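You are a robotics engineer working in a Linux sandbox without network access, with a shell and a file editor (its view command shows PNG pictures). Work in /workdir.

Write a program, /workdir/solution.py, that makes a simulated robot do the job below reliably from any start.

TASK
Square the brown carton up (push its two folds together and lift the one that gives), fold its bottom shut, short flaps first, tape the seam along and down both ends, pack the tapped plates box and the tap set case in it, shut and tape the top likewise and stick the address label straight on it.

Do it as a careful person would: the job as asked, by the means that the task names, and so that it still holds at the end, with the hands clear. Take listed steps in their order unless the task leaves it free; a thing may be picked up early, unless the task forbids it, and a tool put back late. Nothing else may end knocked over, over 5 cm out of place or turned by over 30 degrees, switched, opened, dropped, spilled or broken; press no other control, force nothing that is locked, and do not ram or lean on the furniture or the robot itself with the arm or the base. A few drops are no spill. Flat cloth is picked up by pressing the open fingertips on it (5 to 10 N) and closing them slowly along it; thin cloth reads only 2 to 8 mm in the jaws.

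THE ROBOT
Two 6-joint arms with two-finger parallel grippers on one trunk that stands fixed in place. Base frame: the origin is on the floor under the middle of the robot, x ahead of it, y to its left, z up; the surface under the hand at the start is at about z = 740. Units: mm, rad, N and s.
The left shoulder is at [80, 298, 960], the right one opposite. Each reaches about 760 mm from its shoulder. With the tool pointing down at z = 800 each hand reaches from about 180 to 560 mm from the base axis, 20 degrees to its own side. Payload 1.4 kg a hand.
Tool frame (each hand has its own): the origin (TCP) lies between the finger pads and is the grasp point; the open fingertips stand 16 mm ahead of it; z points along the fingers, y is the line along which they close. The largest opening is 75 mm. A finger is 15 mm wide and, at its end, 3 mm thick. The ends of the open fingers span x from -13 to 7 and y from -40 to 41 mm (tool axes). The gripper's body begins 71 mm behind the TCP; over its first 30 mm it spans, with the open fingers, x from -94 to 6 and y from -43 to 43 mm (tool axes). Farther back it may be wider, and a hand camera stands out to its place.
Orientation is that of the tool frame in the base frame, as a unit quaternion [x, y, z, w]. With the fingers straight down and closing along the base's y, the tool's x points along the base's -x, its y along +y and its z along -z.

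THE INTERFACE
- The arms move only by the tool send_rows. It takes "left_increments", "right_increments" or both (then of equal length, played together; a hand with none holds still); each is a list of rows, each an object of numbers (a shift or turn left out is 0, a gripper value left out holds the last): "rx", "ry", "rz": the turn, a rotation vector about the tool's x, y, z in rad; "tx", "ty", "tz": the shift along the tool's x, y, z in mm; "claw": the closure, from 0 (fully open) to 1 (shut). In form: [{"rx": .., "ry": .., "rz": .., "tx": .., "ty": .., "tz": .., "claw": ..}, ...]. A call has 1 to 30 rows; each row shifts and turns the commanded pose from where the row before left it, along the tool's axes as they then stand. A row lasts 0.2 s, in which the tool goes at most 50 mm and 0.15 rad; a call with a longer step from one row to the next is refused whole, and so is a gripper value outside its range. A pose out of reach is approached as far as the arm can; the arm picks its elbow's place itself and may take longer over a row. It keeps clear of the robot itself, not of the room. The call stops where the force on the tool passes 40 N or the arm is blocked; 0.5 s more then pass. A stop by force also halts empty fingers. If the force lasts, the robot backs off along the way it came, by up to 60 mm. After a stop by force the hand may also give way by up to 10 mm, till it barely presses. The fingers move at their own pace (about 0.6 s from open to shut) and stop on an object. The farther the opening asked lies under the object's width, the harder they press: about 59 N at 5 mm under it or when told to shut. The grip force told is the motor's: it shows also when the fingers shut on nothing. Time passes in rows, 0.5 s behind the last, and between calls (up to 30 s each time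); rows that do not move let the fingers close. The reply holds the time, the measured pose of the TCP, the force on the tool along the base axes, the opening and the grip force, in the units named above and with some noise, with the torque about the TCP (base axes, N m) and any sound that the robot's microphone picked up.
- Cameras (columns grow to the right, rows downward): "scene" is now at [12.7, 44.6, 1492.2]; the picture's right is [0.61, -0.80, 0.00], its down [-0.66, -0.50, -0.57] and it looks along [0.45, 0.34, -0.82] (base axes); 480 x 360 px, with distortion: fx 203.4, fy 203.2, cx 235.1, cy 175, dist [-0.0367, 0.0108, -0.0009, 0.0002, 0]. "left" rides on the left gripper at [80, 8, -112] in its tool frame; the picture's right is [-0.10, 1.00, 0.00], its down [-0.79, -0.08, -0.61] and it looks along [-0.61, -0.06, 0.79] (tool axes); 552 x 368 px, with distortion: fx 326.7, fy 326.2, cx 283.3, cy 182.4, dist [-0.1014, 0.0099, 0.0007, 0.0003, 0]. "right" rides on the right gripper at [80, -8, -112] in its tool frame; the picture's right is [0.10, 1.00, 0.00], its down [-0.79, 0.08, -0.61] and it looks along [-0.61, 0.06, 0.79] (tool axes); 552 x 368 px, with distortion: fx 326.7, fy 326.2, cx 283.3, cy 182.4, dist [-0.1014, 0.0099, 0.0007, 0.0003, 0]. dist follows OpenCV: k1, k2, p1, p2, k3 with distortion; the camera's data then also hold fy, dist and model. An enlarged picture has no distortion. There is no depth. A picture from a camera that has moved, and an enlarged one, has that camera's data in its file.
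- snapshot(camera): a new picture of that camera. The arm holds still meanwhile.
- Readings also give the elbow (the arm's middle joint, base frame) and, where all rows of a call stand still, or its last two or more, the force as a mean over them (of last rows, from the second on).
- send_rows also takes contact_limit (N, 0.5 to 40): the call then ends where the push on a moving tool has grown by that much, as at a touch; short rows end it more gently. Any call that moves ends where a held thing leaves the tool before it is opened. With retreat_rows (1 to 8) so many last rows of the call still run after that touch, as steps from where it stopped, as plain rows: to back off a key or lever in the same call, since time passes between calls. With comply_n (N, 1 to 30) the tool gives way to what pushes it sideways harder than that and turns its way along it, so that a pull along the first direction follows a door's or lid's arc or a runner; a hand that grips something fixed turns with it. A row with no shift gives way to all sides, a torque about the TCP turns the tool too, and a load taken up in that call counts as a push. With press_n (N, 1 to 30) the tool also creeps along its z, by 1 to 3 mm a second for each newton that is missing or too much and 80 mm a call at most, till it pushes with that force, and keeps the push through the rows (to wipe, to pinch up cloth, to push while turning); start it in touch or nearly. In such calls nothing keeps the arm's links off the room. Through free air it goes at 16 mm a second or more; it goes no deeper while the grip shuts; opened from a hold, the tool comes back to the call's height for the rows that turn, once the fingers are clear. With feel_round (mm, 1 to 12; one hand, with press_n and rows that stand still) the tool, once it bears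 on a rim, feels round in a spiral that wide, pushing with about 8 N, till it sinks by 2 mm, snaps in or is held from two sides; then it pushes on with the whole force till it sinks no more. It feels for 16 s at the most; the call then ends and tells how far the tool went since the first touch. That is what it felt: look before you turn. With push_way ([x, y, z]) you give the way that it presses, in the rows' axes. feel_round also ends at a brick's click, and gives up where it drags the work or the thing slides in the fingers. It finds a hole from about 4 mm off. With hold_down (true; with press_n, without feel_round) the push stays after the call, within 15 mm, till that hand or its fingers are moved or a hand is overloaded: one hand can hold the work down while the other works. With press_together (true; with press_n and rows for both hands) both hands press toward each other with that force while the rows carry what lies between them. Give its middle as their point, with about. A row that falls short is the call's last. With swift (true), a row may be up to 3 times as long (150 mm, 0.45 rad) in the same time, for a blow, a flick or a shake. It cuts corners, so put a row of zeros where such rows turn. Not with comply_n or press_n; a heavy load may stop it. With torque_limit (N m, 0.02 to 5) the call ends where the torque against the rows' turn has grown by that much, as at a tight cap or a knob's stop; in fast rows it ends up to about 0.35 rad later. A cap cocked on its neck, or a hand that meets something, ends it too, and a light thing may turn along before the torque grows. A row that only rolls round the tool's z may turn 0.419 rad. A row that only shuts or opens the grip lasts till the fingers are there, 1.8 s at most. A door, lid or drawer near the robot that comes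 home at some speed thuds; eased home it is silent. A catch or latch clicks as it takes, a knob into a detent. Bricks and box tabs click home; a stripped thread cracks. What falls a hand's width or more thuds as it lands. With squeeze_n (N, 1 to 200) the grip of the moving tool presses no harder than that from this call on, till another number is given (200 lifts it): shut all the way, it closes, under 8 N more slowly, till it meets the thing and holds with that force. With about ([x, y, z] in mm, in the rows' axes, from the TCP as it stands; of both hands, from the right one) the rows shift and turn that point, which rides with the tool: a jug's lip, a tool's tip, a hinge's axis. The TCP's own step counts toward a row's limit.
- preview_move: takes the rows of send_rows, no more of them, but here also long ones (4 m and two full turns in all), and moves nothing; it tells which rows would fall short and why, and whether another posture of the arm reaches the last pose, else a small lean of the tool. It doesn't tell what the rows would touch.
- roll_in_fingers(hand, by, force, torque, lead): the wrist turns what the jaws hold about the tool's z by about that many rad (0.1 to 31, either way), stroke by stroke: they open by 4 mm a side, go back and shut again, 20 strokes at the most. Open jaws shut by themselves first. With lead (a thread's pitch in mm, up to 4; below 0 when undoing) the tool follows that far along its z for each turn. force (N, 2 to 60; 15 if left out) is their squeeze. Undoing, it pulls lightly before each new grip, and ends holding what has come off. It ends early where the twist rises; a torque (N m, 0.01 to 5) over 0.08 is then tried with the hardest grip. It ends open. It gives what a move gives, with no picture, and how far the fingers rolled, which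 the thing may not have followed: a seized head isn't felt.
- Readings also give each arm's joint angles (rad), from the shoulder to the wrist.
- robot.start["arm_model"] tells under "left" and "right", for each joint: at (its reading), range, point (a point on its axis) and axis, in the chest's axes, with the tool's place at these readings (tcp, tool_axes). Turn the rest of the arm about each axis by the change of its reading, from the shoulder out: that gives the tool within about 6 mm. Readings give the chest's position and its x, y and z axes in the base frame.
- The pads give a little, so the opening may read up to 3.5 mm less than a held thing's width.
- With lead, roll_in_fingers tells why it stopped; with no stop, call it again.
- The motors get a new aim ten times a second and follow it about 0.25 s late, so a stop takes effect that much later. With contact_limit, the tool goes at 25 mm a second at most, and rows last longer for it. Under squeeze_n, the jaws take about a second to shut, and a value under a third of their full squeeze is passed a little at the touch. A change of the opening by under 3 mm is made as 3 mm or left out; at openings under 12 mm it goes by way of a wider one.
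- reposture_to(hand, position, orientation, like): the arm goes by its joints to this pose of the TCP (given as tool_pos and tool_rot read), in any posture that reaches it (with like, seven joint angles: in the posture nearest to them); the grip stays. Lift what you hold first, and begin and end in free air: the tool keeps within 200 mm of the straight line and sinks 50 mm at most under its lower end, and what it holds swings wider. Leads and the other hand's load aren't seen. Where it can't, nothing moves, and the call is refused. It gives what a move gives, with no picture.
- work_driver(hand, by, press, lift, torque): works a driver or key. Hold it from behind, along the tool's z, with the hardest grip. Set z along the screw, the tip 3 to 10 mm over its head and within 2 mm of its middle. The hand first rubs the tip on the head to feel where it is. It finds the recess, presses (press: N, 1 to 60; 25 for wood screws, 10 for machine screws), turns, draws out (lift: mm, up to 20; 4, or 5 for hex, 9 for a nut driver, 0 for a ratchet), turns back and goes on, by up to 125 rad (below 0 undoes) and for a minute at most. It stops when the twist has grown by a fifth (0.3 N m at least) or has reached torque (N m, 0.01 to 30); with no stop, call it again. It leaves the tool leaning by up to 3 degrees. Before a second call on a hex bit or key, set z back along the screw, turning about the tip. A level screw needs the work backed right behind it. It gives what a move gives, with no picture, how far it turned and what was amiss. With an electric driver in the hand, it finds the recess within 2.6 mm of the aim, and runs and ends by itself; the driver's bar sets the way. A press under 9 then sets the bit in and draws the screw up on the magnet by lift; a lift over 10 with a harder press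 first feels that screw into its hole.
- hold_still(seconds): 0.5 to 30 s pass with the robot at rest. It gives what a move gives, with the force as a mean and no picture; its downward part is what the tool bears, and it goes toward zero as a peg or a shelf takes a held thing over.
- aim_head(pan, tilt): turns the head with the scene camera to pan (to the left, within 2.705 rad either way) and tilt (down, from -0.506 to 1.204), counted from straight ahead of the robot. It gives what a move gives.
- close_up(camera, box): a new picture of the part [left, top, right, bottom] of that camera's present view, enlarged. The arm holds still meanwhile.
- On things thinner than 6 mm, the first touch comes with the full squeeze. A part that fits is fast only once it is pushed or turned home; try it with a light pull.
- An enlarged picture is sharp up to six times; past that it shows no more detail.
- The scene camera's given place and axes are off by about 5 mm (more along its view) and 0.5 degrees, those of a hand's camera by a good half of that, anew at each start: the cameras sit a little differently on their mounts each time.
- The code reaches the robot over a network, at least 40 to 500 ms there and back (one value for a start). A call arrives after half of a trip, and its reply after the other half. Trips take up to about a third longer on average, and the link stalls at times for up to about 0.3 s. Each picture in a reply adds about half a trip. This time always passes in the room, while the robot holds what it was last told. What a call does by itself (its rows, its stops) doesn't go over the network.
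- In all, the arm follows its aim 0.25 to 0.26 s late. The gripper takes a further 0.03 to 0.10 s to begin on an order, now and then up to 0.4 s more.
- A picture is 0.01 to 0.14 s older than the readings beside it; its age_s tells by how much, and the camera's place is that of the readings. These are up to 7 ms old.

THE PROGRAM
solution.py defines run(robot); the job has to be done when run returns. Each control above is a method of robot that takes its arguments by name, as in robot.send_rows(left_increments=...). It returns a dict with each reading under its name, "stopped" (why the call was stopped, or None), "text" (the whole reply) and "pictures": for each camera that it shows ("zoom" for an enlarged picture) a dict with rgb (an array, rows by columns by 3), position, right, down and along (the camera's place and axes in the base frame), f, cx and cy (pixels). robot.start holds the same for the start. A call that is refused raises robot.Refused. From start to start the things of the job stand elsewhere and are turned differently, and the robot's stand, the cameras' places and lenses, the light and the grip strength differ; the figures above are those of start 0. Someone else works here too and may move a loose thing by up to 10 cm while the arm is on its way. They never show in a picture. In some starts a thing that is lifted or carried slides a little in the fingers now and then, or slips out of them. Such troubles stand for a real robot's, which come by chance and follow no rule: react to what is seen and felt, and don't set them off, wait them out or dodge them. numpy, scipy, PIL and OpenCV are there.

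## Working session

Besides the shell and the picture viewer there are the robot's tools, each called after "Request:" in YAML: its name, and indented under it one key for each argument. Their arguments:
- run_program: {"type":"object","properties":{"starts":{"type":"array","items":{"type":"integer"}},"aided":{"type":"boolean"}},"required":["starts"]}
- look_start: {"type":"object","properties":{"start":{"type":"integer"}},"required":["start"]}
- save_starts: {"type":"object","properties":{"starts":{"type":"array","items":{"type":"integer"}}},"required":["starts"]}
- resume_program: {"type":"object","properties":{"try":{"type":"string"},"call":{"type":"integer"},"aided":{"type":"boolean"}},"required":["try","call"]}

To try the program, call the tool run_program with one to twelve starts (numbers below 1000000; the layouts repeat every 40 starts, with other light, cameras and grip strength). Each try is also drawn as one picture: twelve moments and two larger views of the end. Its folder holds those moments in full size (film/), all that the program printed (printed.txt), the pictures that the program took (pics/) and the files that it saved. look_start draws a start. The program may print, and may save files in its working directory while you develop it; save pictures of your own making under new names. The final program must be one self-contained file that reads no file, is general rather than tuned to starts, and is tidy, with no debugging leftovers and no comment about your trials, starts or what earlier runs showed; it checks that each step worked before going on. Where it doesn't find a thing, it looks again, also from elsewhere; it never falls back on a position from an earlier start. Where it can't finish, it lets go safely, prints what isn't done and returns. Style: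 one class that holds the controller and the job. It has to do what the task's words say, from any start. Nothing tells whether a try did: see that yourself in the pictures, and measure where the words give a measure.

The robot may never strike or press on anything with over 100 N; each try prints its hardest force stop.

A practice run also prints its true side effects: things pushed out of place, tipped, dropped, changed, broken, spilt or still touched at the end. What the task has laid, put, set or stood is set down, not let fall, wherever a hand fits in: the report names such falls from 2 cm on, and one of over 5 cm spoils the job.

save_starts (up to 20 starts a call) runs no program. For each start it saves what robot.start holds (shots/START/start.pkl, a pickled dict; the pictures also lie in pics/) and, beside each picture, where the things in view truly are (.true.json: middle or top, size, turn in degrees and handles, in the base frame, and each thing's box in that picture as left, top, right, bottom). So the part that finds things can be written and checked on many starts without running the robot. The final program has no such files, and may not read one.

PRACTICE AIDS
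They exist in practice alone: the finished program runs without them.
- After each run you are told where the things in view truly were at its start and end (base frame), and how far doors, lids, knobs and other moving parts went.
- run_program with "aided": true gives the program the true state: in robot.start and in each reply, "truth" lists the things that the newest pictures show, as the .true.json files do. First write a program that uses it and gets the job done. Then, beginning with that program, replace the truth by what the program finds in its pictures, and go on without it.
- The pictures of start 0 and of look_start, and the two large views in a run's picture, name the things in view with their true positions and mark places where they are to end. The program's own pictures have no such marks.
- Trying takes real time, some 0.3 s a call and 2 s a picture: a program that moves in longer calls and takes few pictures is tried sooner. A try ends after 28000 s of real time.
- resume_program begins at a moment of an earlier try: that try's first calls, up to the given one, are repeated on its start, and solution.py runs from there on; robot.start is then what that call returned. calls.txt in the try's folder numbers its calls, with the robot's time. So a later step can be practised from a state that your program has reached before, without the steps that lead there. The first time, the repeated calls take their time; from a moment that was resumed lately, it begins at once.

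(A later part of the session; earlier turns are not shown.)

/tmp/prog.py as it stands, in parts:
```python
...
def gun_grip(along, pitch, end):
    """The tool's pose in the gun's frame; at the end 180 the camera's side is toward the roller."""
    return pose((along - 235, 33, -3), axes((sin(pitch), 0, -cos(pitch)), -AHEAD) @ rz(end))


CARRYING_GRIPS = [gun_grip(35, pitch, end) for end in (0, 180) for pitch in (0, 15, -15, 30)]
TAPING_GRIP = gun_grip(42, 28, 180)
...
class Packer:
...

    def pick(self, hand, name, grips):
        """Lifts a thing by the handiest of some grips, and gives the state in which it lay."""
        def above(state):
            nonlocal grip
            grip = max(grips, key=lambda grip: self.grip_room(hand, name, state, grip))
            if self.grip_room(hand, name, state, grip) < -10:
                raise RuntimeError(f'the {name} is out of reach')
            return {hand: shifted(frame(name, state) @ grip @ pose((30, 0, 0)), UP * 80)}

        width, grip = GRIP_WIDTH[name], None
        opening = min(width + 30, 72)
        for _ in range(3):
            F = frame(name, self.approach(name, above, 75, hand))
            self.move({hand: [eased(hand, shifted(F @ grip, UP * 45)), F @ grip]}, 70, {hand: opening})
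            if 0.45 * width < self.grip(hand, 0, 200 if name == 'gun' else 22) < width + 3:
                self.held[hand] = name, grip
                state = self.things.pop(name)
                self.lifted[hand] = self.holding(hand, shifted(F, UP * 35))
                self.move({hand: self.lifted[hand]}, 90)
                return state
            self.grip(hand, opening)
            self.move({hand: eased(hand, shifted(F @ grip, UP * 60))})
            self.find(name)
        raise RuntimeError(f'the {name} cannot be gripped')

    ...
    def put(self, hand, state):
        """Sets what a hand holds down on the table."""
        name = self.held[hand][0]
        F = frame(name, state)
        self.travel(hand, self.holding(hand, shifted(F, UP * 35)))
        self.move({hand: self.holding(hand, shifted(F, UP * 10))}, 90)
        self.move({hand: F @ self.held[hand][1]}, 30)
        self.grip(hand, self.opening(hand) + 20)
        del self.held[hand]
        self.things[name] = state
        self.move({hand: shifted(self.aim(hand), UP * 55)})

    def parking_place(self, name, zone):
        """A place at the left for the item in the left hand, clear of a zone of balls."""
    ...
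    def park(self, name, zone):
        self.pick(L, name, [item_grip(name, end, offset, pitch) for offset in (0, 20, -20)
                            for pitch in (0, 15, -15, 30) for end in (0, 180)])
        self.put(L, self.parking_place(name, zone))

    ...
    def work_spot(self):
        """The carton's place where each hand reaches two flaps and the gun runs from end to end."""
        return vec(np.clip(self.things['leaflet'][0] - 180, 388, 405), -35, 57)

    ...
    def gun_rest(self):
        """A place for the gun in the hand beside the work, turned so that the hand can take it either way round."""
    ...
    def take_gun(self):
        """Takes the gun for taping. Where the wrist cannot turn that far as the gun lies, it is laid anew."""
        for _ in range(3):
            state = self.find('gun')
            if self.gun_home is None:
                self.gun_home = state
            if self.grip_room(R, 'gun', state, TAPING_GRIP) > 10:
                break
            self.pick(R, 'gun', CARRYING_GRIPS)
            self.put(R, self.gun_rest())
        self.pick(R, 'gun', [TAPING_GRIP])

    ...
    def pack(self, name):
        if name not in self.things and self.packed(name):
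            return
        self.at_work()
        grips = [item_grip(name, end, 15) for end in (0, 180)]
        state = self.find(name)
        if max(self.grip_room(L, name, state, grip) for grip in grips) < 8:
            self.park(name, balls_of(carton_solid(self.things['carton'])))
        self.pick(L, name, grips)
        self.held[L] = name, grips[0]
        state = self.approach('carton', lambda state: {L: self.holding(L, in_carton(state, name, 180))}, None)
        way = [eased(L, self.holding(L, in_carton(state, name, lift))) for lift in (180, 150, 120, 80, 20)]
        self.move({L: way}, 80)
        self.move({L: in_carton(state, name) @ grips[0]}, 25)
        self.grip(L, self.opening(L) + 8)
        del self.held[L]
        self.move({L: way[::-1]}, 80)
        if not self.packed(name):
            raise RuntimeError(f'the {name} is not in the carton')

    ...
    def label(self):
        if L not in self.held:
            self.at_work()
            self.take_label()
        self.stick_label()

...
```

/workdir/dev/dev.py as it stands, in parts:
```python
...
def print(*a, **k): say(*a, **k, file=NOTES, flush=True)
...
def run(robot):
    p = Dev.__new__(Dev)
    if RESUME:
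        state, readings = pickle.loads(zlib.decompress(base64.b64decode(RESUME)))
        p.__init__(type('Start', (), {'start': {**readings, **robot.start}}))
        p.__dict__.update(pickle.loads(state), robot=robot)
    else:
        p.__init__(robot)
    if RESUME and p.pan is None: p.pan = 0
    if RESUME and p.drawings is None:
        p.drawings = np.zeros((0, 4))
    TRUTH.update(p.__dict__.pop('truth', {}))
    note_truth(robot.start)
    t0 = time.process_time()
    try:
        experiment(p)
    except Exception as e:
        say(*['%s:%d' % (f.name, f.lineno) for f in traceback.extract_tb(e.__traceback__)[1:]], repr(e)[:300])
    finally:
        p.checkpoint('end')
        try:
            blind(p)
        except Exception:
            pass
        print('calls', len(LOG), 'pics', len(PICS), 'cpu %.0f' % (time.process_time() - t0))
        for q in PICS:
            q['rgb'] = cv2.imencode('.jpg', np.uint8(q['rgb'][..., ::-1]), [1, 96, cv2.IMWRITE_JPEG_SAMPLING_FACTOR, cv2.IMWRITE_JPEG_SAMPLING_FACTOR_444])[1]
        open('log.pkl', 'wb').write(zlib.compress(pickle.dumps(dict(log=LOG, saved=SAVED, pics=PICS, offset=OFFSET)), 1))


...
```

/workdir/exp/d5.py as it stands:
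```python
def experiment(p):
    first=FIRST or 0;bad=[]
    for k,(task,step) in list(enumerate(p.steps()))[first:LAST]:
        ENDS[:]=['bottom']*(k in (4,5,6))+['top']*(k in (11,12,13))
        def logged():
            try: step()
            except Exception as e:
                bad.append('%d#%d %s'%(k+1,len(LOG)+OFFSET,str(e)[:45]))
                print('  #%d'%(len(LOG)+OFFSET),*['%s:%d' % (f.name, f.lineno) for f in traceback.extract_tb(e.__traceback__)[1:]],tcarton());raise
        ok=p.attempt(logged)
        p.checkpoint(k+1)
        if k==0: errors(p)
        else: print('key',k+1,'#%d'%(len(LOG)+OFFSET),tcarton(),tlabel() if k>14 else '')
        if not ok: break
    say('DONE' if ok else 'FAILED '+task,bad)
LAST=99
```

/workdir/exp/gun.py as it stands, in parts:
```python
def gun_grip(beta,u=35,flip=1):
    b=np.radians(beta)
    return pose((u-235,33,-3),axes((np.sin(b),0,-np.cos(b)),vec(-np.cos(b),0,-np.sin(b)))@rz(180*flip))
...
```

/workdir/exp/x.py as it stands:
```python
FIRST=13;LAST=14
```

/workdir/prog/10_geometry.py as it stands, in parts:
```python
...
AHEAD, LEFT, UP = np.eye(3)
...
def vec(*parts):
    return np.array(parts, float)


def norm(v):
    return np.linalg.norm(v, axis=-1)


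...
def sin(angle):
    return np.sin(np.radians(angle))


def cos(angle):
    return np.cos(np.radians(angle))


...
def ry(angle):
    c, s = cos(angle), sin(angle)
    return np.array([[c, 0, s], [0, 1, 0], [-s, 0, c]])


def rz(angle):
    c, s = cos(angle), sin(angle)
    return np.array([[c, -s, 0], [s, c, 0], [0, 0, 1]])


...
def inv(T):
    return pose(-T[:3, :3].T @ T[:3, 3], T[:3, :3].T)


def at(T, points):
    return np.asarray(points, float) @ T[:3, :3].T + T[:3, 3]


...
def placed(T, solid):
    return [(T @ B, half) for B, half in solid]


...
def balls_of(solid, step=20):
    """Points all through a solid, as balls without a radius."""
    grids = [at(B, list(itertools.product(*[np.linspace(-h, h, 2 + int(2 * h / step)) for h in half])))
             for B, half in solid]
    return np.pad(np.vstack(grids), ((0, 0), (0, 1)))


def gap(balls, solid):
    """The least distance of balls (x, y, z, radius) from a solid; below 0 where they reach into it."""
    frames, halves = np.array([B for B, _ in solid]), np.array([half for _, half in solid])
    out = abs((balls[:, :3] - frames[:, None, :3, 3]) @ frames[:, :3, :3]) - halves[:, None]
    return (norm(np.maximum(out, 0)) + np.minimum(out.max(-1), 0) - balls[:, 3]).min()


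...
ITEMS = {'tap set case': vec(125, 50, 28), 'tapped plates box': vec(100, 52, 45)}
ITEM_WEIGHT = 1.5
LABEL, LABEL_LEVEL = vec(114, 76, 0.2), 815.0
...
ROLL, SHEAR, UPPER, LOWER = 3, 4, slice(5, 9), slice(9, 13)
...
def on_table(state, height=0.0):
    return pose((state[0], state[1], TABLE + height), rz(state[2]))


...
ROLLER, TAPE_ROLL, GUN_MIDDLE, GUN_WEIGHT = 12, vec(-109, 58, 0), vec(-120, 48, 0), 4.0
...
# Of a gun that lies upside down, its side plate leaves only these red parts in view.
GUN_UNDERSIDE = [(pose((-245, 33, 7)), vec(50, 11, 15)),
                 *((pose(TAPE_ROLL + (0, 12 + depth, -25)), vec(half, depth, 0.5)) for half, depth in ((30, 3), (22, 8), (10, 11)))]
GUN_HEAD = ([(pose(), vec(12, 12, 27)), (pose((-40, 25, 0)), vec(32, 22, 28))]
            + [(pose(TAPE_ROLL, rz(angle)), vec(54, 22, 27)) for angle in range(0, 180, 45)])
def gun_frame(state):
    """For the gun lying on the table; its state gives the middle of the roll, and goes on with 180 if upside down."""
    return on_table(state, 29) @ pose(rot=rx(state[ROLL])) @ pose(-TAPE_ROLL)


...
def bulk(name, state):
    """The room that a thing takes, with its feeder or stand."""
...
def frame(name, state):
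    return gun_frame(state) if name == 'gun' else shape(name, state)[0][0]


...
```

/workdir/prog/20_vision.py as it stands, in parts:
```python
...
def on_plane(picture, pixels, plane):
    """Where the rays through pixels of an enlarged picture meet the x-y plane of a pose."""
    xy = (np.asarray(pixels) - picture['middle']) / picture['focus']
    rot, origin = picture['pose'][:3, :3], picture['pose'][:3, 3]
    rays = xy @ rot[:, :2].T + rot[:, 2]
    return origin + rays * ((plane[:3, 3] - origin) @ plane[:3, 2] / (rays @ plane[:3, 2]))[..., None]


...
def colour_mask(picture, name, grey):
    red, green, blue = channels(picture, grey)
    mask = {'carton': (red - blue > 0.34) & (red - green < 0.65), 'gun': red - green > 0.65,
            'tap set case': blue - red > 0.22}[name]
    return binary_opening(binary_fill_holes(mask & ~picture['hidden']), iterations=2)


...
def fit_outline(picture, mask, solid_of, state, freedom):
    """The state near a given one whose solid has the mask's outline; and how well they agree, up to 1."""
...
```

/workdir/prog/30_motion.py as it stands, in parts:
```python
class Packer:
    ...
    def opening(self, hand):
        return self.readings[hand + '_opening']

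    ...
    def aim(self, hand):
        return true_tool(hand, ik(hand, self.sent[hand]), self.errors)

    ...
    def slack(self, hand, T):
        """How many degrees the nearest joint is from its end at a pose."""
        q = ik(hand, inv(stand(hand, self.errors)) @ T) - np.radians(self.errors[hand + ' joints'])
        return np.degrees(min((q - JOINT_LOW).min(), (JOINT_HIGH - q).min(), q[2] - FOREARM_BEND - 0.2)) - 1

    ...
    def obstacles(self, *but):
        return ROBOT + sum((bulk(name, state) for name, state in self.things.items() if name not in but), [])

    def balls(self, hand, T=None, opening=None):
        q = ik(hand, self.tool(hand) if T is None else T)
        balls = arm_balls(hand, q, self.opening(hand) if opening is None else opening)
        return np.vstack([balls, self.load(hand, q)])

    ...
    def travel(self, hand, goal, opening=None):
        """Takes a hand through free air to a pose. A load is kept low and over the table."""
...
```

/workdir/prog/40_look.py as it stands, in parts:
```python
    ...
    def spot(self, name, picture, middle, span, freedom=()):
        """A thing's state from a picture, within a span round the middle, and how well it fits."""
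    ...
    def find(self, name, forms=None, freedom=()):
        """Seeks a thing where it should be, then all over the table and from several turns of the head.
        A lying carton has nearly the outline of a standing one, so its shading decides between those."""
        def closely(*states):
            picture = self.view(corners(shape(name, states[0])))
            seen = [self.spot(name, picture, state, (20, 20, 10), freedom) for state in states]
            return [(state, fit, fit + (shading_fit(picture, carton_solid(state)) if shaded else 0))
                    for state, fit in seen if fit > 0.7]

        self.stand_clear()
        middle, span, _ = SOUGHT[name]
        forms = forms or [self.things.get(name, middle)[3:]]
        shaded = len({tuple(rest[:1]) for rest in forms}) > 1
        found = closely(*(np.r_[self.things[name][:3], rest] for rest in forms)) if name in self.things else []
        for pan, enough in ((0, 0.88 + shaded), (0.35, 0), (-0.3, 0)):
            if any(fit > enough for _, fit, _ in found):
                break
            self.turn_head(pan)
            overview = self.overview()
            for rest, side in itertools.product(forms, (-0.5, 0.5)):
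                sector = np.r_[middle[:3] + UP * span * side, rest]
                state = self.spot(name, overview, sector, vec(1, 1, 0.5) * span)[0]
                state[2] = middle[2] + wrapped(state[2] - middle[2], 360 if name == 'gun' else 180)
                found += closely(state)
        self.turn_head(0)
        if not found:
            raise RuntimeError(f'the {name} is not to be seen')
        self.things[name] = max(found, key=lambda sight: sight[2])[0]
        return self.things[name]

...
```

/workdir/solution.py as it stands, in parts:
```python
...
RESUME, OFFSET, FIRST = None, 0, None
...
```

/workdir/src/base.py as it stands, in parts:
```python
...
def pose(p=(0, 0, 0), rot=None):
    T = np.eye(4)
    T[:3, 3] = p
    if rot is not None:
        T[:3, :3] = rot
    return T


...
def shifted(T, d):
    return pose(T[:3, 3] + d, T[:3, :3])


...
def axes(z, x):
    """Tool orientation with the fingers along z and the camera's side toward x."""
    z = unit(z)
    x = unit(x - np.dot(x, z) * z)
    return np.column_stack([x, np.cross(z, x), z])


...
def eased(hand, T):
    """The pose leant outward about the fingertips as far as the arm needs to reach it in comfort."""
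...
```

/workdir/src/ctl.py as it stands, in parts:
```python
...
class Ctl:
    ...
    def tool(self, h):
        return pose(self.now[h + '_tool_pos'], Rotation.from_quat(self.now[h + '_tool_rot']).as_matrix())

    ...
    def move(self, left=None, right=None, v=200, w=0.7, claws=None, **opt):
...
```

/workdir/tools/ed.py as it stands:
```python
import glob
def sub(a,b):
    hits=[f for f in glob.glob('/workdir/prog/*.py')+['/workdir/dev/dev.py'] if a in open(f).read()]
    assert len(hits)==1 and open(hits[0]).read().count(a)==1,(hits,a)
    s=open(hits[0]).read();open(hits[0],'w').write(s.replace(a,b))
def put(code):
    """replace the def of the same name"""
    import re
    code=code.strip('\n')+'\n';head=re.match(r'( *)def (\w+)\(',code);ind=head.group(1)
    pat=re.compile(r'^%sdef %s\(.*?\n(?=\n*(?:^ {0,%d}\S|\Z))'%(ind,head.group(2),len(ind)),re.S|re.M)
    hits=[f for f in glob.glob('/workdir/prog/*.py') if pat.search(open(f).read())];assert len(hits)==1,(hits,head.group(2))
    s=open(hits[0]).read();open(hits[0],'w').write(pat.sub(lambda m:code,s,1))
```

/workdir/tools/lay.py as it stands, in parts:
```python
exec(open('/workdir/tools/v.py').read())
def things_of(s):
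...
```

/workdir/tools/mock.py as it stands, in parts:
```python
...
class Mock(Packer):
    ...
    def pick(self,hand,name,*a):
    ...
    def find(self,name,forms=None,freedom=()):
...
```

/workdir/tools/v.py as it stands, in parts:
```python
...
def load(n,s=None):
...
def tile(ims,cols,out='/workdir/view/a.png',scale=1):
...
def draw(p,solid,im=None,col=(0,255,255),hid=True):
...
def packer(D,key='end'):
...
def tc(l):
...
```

View /workdir/view/a.png

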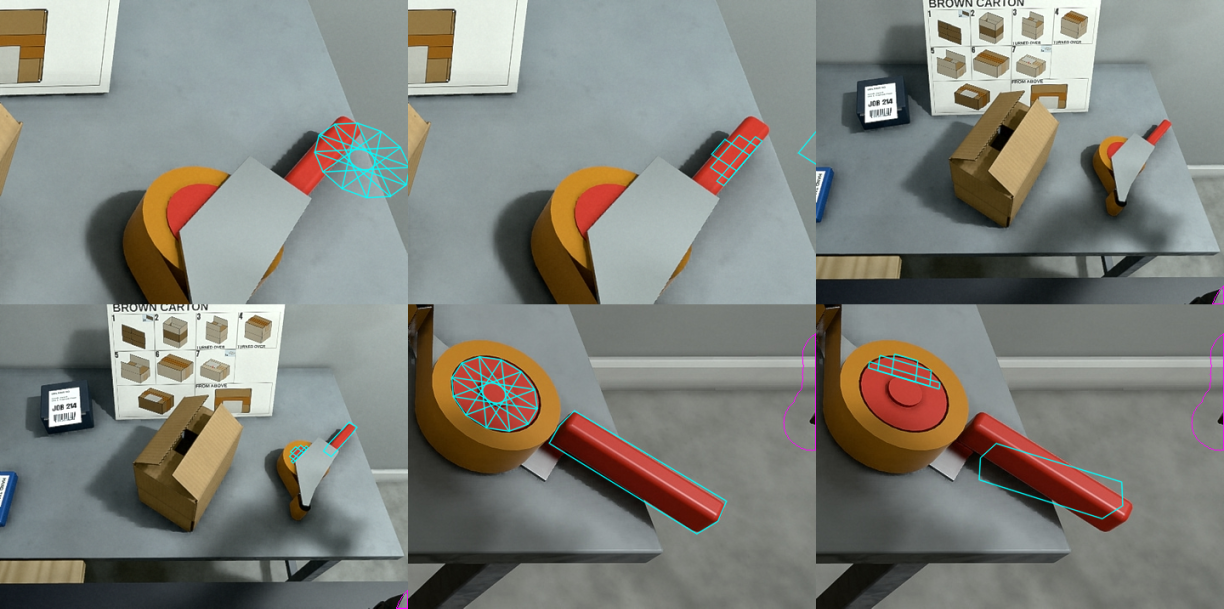

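```bash
cd /workdir && cat > /tmp/a.py <<'E'
exec(open('tools/v.py').read())
D=load(83,42);p=packer(D);q=D['pics'][0]
T={t['name']:t for l in D['log'] for t in l.get('truth') or []};print(p.things['label'],T.get('address label',{}).get('centre'),p.things['carton'][:3],tc(D['log'][1]))
m=colour_mask(q,'gun',p.grey)
from scipy.ndimage import label
lab,n=label(m)
st=vec(439,-322,134,180);G=gun_frame(st)
for k in range(1,n+1):
    px=np.argwhere(lab==k)[:,::-1]
    for z in (-25,-8,7):
        P=at(inv(G),on_plane(q,px,G@pose(UP*z)));print(k,len(px),z,P.min(0),P.max(0))
print(at(inv(G),(514,-433,761)))
def solid(s):
    return placed(gun_frame(s),[(pose((s[4],33,7)),vec(s[5],11,15)),*((pose(TAPE_ROLL + (0, s[6] + depth, -25)), vec(half, depth, 0.5)) for half, depth in ((31, 3), (24, 8), (11, 11)))])
s,f=fit_outline(q,m,solid,np.r_[st,-255,44,12],vec(30,30,15,0,30,30,10));print(s,f)
tile([draw(q,solid(s))],1,scale=1.3)
E
python3 /tmp/a.py
```

```text
[578.8 251.4  10.3] [584.0, 254.0, 815.0] [412.5 -49.2  59. ] w[]
1 3252 -25 [-274.3   15.9  -25. ] [-183.8   36.6  -25. ]
1 3252 -8 [-290.9   16.7   -8. ] [-198.2   37.9   -8. ]
1 3252 7 [-305.5   17.4    7. ] [-211.   39.    7.]
2 1970 -25 [-139.7   64.3  -25. ] [-76.7  89.5 -25. ]
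2 1970 -8 [-153.1   66.2   -8. ] [-88.5  92.   -8. ]
2 1970 7 [-164.9   67.9    7. ] [-99.   94.2   7. ]
[-240.9   34.8    8. ]
[ 435.7 -325.9  133.7  180.  -256.7   33.3   14.9] 0.9383314391148289
```

View /workdir/view/a.png

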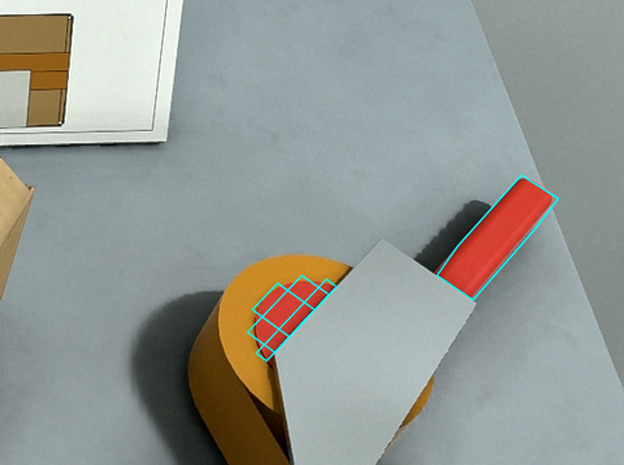

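```bash
cd /workdir && cat > /tmp/e.py <<'E'
exec(open('tools/ed.py').read())
sub('''GUN_UNDERSIDE = [(pose((-245, 33, 7)), vec(50, 11, 15)),
                 *((pose(TAPE_ROLL + (0, 12 + depth, -25)), vec(half, depth, 0.5)) for half, depth in ((30, 3), (22, 8), (10, 11)))]
''','''GUN_UNDERSIDE = [(pose((-250, 33, 7)), vec(41, 11, 15))] + [
    (pose(TAPE_ROLL + (0, 14 + depth, -25)), vec(half, depth, 0.5)) for half, depth in ((31, 3), (24, 8), (11, 11))]
''')
sub("return pose((along - 235, 33, -3), axes((sin(pitch), 0, -cos(pitch)), -AHEAD) @ rz(end))","return pose((along - 235, 33, -3), ry(180 - pitch) @ rz(end))")
sub("shaded = len({tuple(rest[:1]) for rest in forms}) > 1","shaded = name == 'carton' and len({rest[0] for rest in forms}) > 1")
sub("def pick(self, hand, name, grips):","def pick(self, hand, name, grips, squeeze=200):")
sub("self.grip(hand, 0, 200 if name == 'gun' else 22)","self.grip(hand, 0, squeeze)")
sub("for pitch in (0, 15, -15, 30) for end in (0, 180)])","for pitch in (0, 15, -15, 30) for end in (0, 180)], ITEM_SQUEEZE)")
sub("self.pick(L, name, grips)","self.pick(L, name, grips, ITEM_SQUEEZE)")
sub("ITEM_WEIGHT = 1.5","ITEM_WEIGHT, ITEM_SQUEEZE = 1.5, 22")
put('''    def gun_rest(self, way=lambda state: []):
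        """A place for the gun in the hand beside the work, turned so that the hand can take it either way round,
        and can go through the poses that way gives for it."""
        others = self.obstacles('carton') + [(on_table(self.work_spot()), vec(170, 130, 100))]

        def merit(state):
            now, *later = (min(self.slack(R, shifted(gun_frame(state) @ grip, UP * height)) for height in (0, 80))
                           for grip in (self.held[R][1], TAPING_GRIP, *CARRYING_GRIPS[:2]))
            now = min(now, gap(balls_of(bulk('gun', state), 40), others) - 15, *(self.slack(R, T) for T in way(state)))
            return min(now, 3), min(now, *later)

        return max((vec(x, y, yaw, 0) for x in (400, 430, 460) for y in (-330, -355, -380) for yaw in range(-60, 181, 10)),
                   key=merit)

    def find_gun(self):
        """The gun's state. If it has fallen upside down, it is turned over first."""
        for _ in range(3):
            state = self.find('gun', [(0,), (180,)])
            if not state[ROLL]:
                return state
            self.turn_gun_over()
        raise RuntimeError('the gun stays upside down')

    def turn_gun_over(self):
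        """Lifts the gun by its handle in a light grip, so that it swings nose down, and lays it down the other way."""
        def way(state):
            return [shifted(gun_frame(state) @ pose(rot=ry(55 * part)) @ gun_grip(-20, hanging * part, end), -UP * 4 * part)
                    for part in np.linspace(1, 0, 6)]

        self.pick(R, 'gun', [shifted(gun_grip(-20, pitch, end), UP * 8)
                             for pitch in (180, 165, 195, 150, 210) for end in (0, 180)], 10)
        end = 0 if self.held[R][1][1, 1] > 0 else 180
        self.move({R: [eased(R, shifted(self.aim(R), UP * height)) for height in (80, 160, 240)]}, 60)
        self.grip(R, 0)
        hanging = min(range(40, 141, 5), key=lambda pitch: (self.tool(R) @ inv(gun_grip(-20, pitch, end)))[2, 0])
        self.held[R] = 'gun', gun_grip(-20, 0, end)
        state = self.gun_rest(way)
        self.held[R] = 'gun', gun_grip(-20, hanging, end)
        self.travel(R, shifted(way(state)[0], UP * 35))
        self.move({R: way(state)[0]}, 40)
        self.grip(R, 0, 10)
        self.move({R: way(state)}, 50)
        self.release(R, state)
''')
sub('''        self.move({hand: F @ self.held[hand][1]}, 30)
        self.grip(hand, self.opening(hand) + 20)
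        del self.held[hand]
        self.things[name] = state
''','''        self.move({hand: F @ self.held[hand][1]}, 30)
        self.release(hand, state)

    def release(self, hand, state):
        self.grip(hand, self.opening(hand) + 20)
        self.things[self.held.pop(hand)[0]] = state
''')
sub('''        name = self.held[hand][0]
        F = frame(name, state)
''','''        F = frame(self.held[hand][0], state)
''')
sub('''            state = self.find('gun')
            if self.gun_home is None:''','''            state = self.find_gun()
            if self.gun_home is None:''')
sub('''            state = self.find('gun')
            if norm(''','''            state = self.find_gun()
            if norm(''')
sub('''    if RESUME and p.pan is None: p.pan = 0
''','''    if RESUME and p.pan is None: p.pan = 0
    if len(p.things.get('gun', ())) == 3: p.things['gun'] = np.r_[p.things['gun'], 0]
    if p.gun_home is not None and len(p.gun_home) == 3: p.gun_home = np.r_[p.gun_home, 0]
''')
E
python3 /tmp/e.py; cat > /tmp/a.py <<'E'
exec(open('tools/v.py').read())
for pt in (0,28,-15): print(abs(gun_grip(35,pt,180)-pose((35 - 235, 33, -3), axes((sin(pt), 0, -cos(pt)), -AHEAD) @ rz(180))).max())
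D=load(83,42);p=packer(D);q=D['pics'][0]
print(p.spot('gun',q,vec(439,-322,134,180),(20,20,10)))
p.things.pop('gun',None)
for end in (0,180):
  for hanging in (70,90,110):
    def way(state):
        return [shifted(gun_frame(state) @ pose(rot=ry(55 * part)) @ gun_grip(-20, hanging * part, end), -UP * 4 * part) for part in np.linspace(1, 0, 6)]
    p.held[R]='gun',gun_grip(-20,0,end);t=time.time()
    st=p.gun_rest(way);del p.held[R]
    print(end,hanging,st,[round(p.slack(R,T)) for T in way(st)],[round(gap(p.balls(R,T,22),p.obstacles())) for T in way(st)],round(p.slack(R,shifted(way(st)[0],UP*35))),round(time.time()-t,1))
E
python3 /tmp/a.py; cat tools/mm.py; cat tools/mock.py | head -80
```

```text
1.2246467991473532e-16
2.220446049250313e-16
1.1102230246251565e-16
(array([ 436.3, -325.4,  133.3,  180. ]), np.float64(0.8328477264769907))
0 70 [ 400. -355.   40.    0.] [21, 26, 33, 41, 51, 49] [111, 112, 111, 111, 108, 103] 13 0.3
0 90 [ 400. -355.   50.    0.] [25, 27, 32, 37, 39, 41] [112, 111, 111, 110, 107, 101] 17 0.3
0 110 [ 400. -355.   50.    0.] [29, 27, 32, 33, 36, 41] [112, 111, 111, 110, 107, 101] 21 0.3
180 70 [ 400. -380.   50.    0.] [19, 23, 29, 31, 32, 31] [110, 110, 109, 107, 104, 100] 11 0.3
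180 90 [ 400. -355.   50.    0.] [25, 28, 32, 32, 31, 28] [111, 110, 110, 108, 106, 102] 19 0.3
180 110 [ 400. -355.   50.    0.] [31, 29, 33, 36, 33, 28] [109, 108, 108, 107, 105, 102] 23 0.3
"""mock over many layouts; prints per source line the worst values"""
exec(open('/workdir/tools/mock.py').read())
import io,contextlib
from multiprocessing import Pool
def f(s):
    m=Mock(mock_things(s));e=None
    try:
        with contextlib.redirect_stdout(io.StringIO()):
            for n in sys.argv[2:]: eval('m.'+n+'()'*('(' not in n))
    except Exception as x: e=' '.join(f.name for f in traceback.extract_tb(x.__traceback__)[2:])+' '+str(x)[:50]
    return s,m.worst,m.why,e
O={};lim=eval(os.environ.get('LIM','3,8,20'))
for s,W,why,e in Pool().map(f,eval(sys.argv[1]),1):
    if e: print(s,e)
    for k,v in W.items():
        for j in np.flatnonzero(v<lim): O.setdefault((k[0],k[1][0],('slack','room','hands')[j]),[]).append((round(v[j]),s,*(why.get(k,()) if j==1 else ())))
for k,v in sorted(O.items()): print(*k,len(v),sorted(v)[:4])
"""Kinematic stand-in: runs the steps without physics or vision; reports slack and clearance per move."""
exec(open('/workdir/tools/lay.py').read().split("if __name__")[0])
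import traceback
tcarton=lambda:'';tflaps=lambda e:'';ENDS=[0]
class Bot:
    class Refused(Exception): pass
class Mock(Packer):
    def __init__(self,things,quiet=False):
        b=Bot();b.start={}
        for h in SIDE:
            T=fk(h,vec(0.75*SIDE[h],-0.05,1.75,1.2,0,0));b.start.update({h+'_tool_pos':T[:3,3],h+'_tool_rot':Rotation.from_matrix(T[:3,:3]).as_quat(),h+'_opening':75})
        super().__init__(b);self.things=dict(things);self.worst={};self.why={};self.next=None
    def call(self,control,**a):
        who=[f for f in traceback.extract_stack() if f.filename=='/tmp/prog.py' and f.name not in('roll','leave_flaps','play','move','travel','grip','push_on','relax')]
        key='%s:%d'%(who[-1].name,who[-1].lineno) if who else ''
        rows={h:a[h+'_increments'] for h in SIDE if h+'_increments' in a}
        assert len({len(r) for r in rows.values()})<2
        for k in range(max(map(len,rows.values()),default=0)):
            for h in rows:
                r=rows[h][k];t=vec(r['tx'],r['ty'],r['tz']);w=vec(r['rx'],r['ry'],r['rz'])
                if norm(t)>50 or norm(w)>.15: raise Bot.Refused('long row '+key)
                T=self.read_pose(h)@pose(t,turn(np.degrees(w)))
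                self.readings.update({h+'_tool_pos':T[:3,3],h+'_tool_rot':Rotation.from_matrix(T[:3,:3]).as_quat()})
                if 'claw' in r: self.readings[h+'_opening']=75*(1-r['claw'])
            A,B=self.balls(L),self.balls(R);hh=(cdist(A[:,:3],B[:,:3])-A[:,3:]-B[:,3]).min()
            for h in rows:
                v=vec(self.slack(h,self.tool(h)),gap(self.balls(h),self.obstacles('carton',*([self.target] if who and who[-1].name in('pick','put') else []))),hh)
                if v[1]<min(8,self.worst.get((key,h),(0,99))[1]):
                    B=self.balls(h);g={n:gap(B,bulk(n,t)) for n,t in self.things.items() if n!='carton'};g['robot']=gap(B,ROBOT);n=min(g,key=g.get)
                    self.why[key,h]=n,int(np.argmin([gap(b[None],ROBOT if n=='robot' else bulk(n,self.things[n])) for b in B]))-2*len(FINGER)
                self.worst[key,h]=np.minimum(self.worst.get((key,h),v),v)
        self.heard+='rip snap'
        return {'stopped':None,'text':''}
    target=None
    def pick(self,hand,name,*a):
        self.target=name;return super().pick(hand,name,*a)
    def grip(self,hand,o,squeeze=200):
        super().grip(hand,o,squeeze)
        if o==0: self.readings[hand+'_opening']={'pick':GRIP_WIDTH.get(self.target)}.get(traceback.extract_stack()[-2].name,2.5)
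        return self.opening(hand)
    def view(self,*a): pass
    def still_there(self,*a): return True
    def find(self,name,forms=None,freedom=()):
        self.stand_clear()
        return self.things[name]
    def slide(self,spot):
        super().slide(spot);print('slide',(spot-self.things['carton'])[:2],end=' ');self.things['carton']=spot
    def park(self,name,zone):
        super().park(name,zone);print('park',name[:6],self.things[name],end=' ')
    def shove(self,spot):
        super().shove(spot)
    def tip_over(self,*a):
        super().tip_over(*a);k=self.things['carton']
        self.things['carton']=np.r_[k[:3],a[1]]
    def report(self,slack=4,room=8,hands=15):
        print();[print('    ',k,v,self.why.get(k,'')) for k,v in self.worst.items() if (v<(slack,room,hands)).any()]
def mock_things(s):
    t=things_of(s);t.setdefault('carton',np.r_[440,-110,15,form(90,88)]);t.setdefault('gun',vec(500,-410,10))
    t['leaflet']=vec(max(560,corners(carton_solid(t['carton']))[...,0].max()+25),-110,0);return t
def staged(self,lower=0,upper=(53,53,90,90)):
    self.things['carton']=np.r_[self.work_spot(),form(0,0,upper,lower)]
    self.things['tap set case']=vec(360,460,0);self.things['tapped plates box']=vec(360,340,0)
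Mock.staged=staged;Mock.picture=lambda *a:None
Mock.packed=lambda *a:True;tape_shows=lambda *a:True
import collections;TRUTH=collections.defaultdict(lambda:collections.defaultdict(int))
def here(self,lower=90,upper=0):
    self.make_room();self.things['carton']=np.r_[self.work_spot(),form(0,0,upper,lower)];self.things['gun']=self.gun_rest()
Mock.here=here
def packs(self):
    for n in ITEMS: self.pack(n)
Mock.packs=packs
tlabel=lambda:''
def shut(self):
    self.things['carton']=np.r_[self.work_spot()+(8,-5,-4),form(0,0,90,90)];[self.things.pop(n,0) for n in ITEMS]
Mock.shut=shut
def where(self): print(self.things['carton'][:3],self.things['leaflet'][0],file=sys.stderr,end=' ')
Mock.where=where
def taped(self):
    self.flag=not getattr(self,'flag',False)
    if not self.flag: Packer.taped(self)
```

```bash
cd /workdir; echo "FIRST=6;LAST=7" > exp/x.py; ./build -r 082_start42 7 exp/d5.py exp/x.py
```

```text
resume 082_start42 540
```

Request:
resume_program:
  try: "082_start42"
  call: 540
  aided: true

```text
start 42: the program ran to its end; ended at 1144 s after 94 calls; force stops 0; side effects: none; picture: runs/088_start42/film.png
truly, at the start (base frame, mm): brown carton middle [378.0, -17.0, 742.0], turned -93.0 degrees; tapped plates box middle [326.0, 169.0, 762.0], turned -92.0 degrees; brown carton inside top [339.0, -15.0, 813.0], turned -93.0 degrees; tap set case middle [423.0, 305.0, 754.0], turned -127.0 degrees; address label middle [584.0, 254.0, 815.0], turned -79.0 degrees; brown carton front bottom flap middle [297.0, -13.0, 742.0], turned to 0.0 degrees (shut 90.0, open 0.0); brown carton left bottom flap middle [302.0, 17.0, 748.0], turned to 0.0 degrees (shut 90.0, open 0.0); brown carton back bottom flap middle [289.0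, -152.0, 751.0], turned to 0.0 degrees (shut 90.0, open 0.0); brown carton left wall middle [380.0, 13.0, 748.0], turned to 2.0 degrees (shut 90.0, open 0.0); brown carton back wall middle [371.0, -157.0, 751.0], turned to 178.0 degrees (shut 90.0, open 0.0); brown carton left top flap middle [457.0, 9.0, 748.0], turned to 0.0 degrees (shut 90.0, open 0.0); brown carton front top flap middle [459.0, -21.0, 742.0], turned to 0.0 degrees (shut 90.0, open 0.0); brown carton back top flap middle [452.0, -161.0, 751.0], turned to 0.0 degrees (shut 90.0, open 0.0); label feeder middle [610.0, 259.0, 777.0], turned -79.0 degrees; red tape gun middle [451.0, -382.0, 769.0], turned 12.0 degrees; thick washer middle [103.0, 501.0, 774.0], turned 0.0 degrees
truly, at the end (base frame, mm): brown carton middle [375.0, -109.0, 856.0], turned -31.0 degrees; tapped plates box middle [368.0, 463.0, 762.0], turned 0.0 degrees; brown carton inside top [412.0, -48.0, 896.0], turned -31.0 degrees; tap set case middle [366.0, 381.0, 754.0], turned -180.0 degrees; address label middle [584.0, 254.0, 815.0], turned -79.0 degrees
truly, parts that move: brown carton front bottom flap turns from 90 (shut) to 0 (open) degrees: 0 at the start, 0 to 90.4 on the way, 90.3 at the end; brown carton left bottom flap turns from 90 (shut) to 0 (open) degrees: 0 at the start, -1.4 to 100.7 on the way, 90 at the end; brown carton back bottom flap turns from 90 (shut) to 0 (open) degrees: 0 at the start, 0 to 90.4 on the way, 90.3 at the end; brown carton left wall turns from 90 (shut) to 0 (open) degrees: 2 at the start, 2 to 135 on the way, 87.4 at the end; brown carton back wall turns from 90 (shut) to 0 (open) degrees: 178 at the start, 45 to 178 on the way, 92.6 at the end; brown carton left top flap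 turns from 90 (shut) to 0 (open) degrees: 0 at the start, 0 to 0.3 on the way, 0.2 at the end; brown carton front top flap turns from 90 (shut) to 0 (open) degrees: 0 at the start, -0.8 to 6.2 on the way, 1.5 at the end; brown carton back top flap turns from 90 (shut) to 0 (open) degrees: 0 at the start, -1.5 to 5.3 on the way, -1.5 at the end
DONE []
```

```bash
cd /workdir && ls && ls -d */ && wc -l prog/*
```

```text
__pycache__
build
dev
exp
mk
pics
prog
runs
shots
show
solution.py
src
start0
tools
view
__pycache__/
dev/
exp/
pics/
prog/
runs/
shots/
src/
start0/
tools/
view/
  356 prog/10_geometry.py
  170 prog/15_poses.py
  292 prog/20_vision.py
  202 prog/30_motion.py
  165 prog/40_look.py
   66 prog/50_handling.py
  278 prog/60_carton.py
  140 prog/70_tape.py
   30 prog/80_pack.py
   49 prog/85_label.py
   68 prog/90_job.py
 1816 total
```

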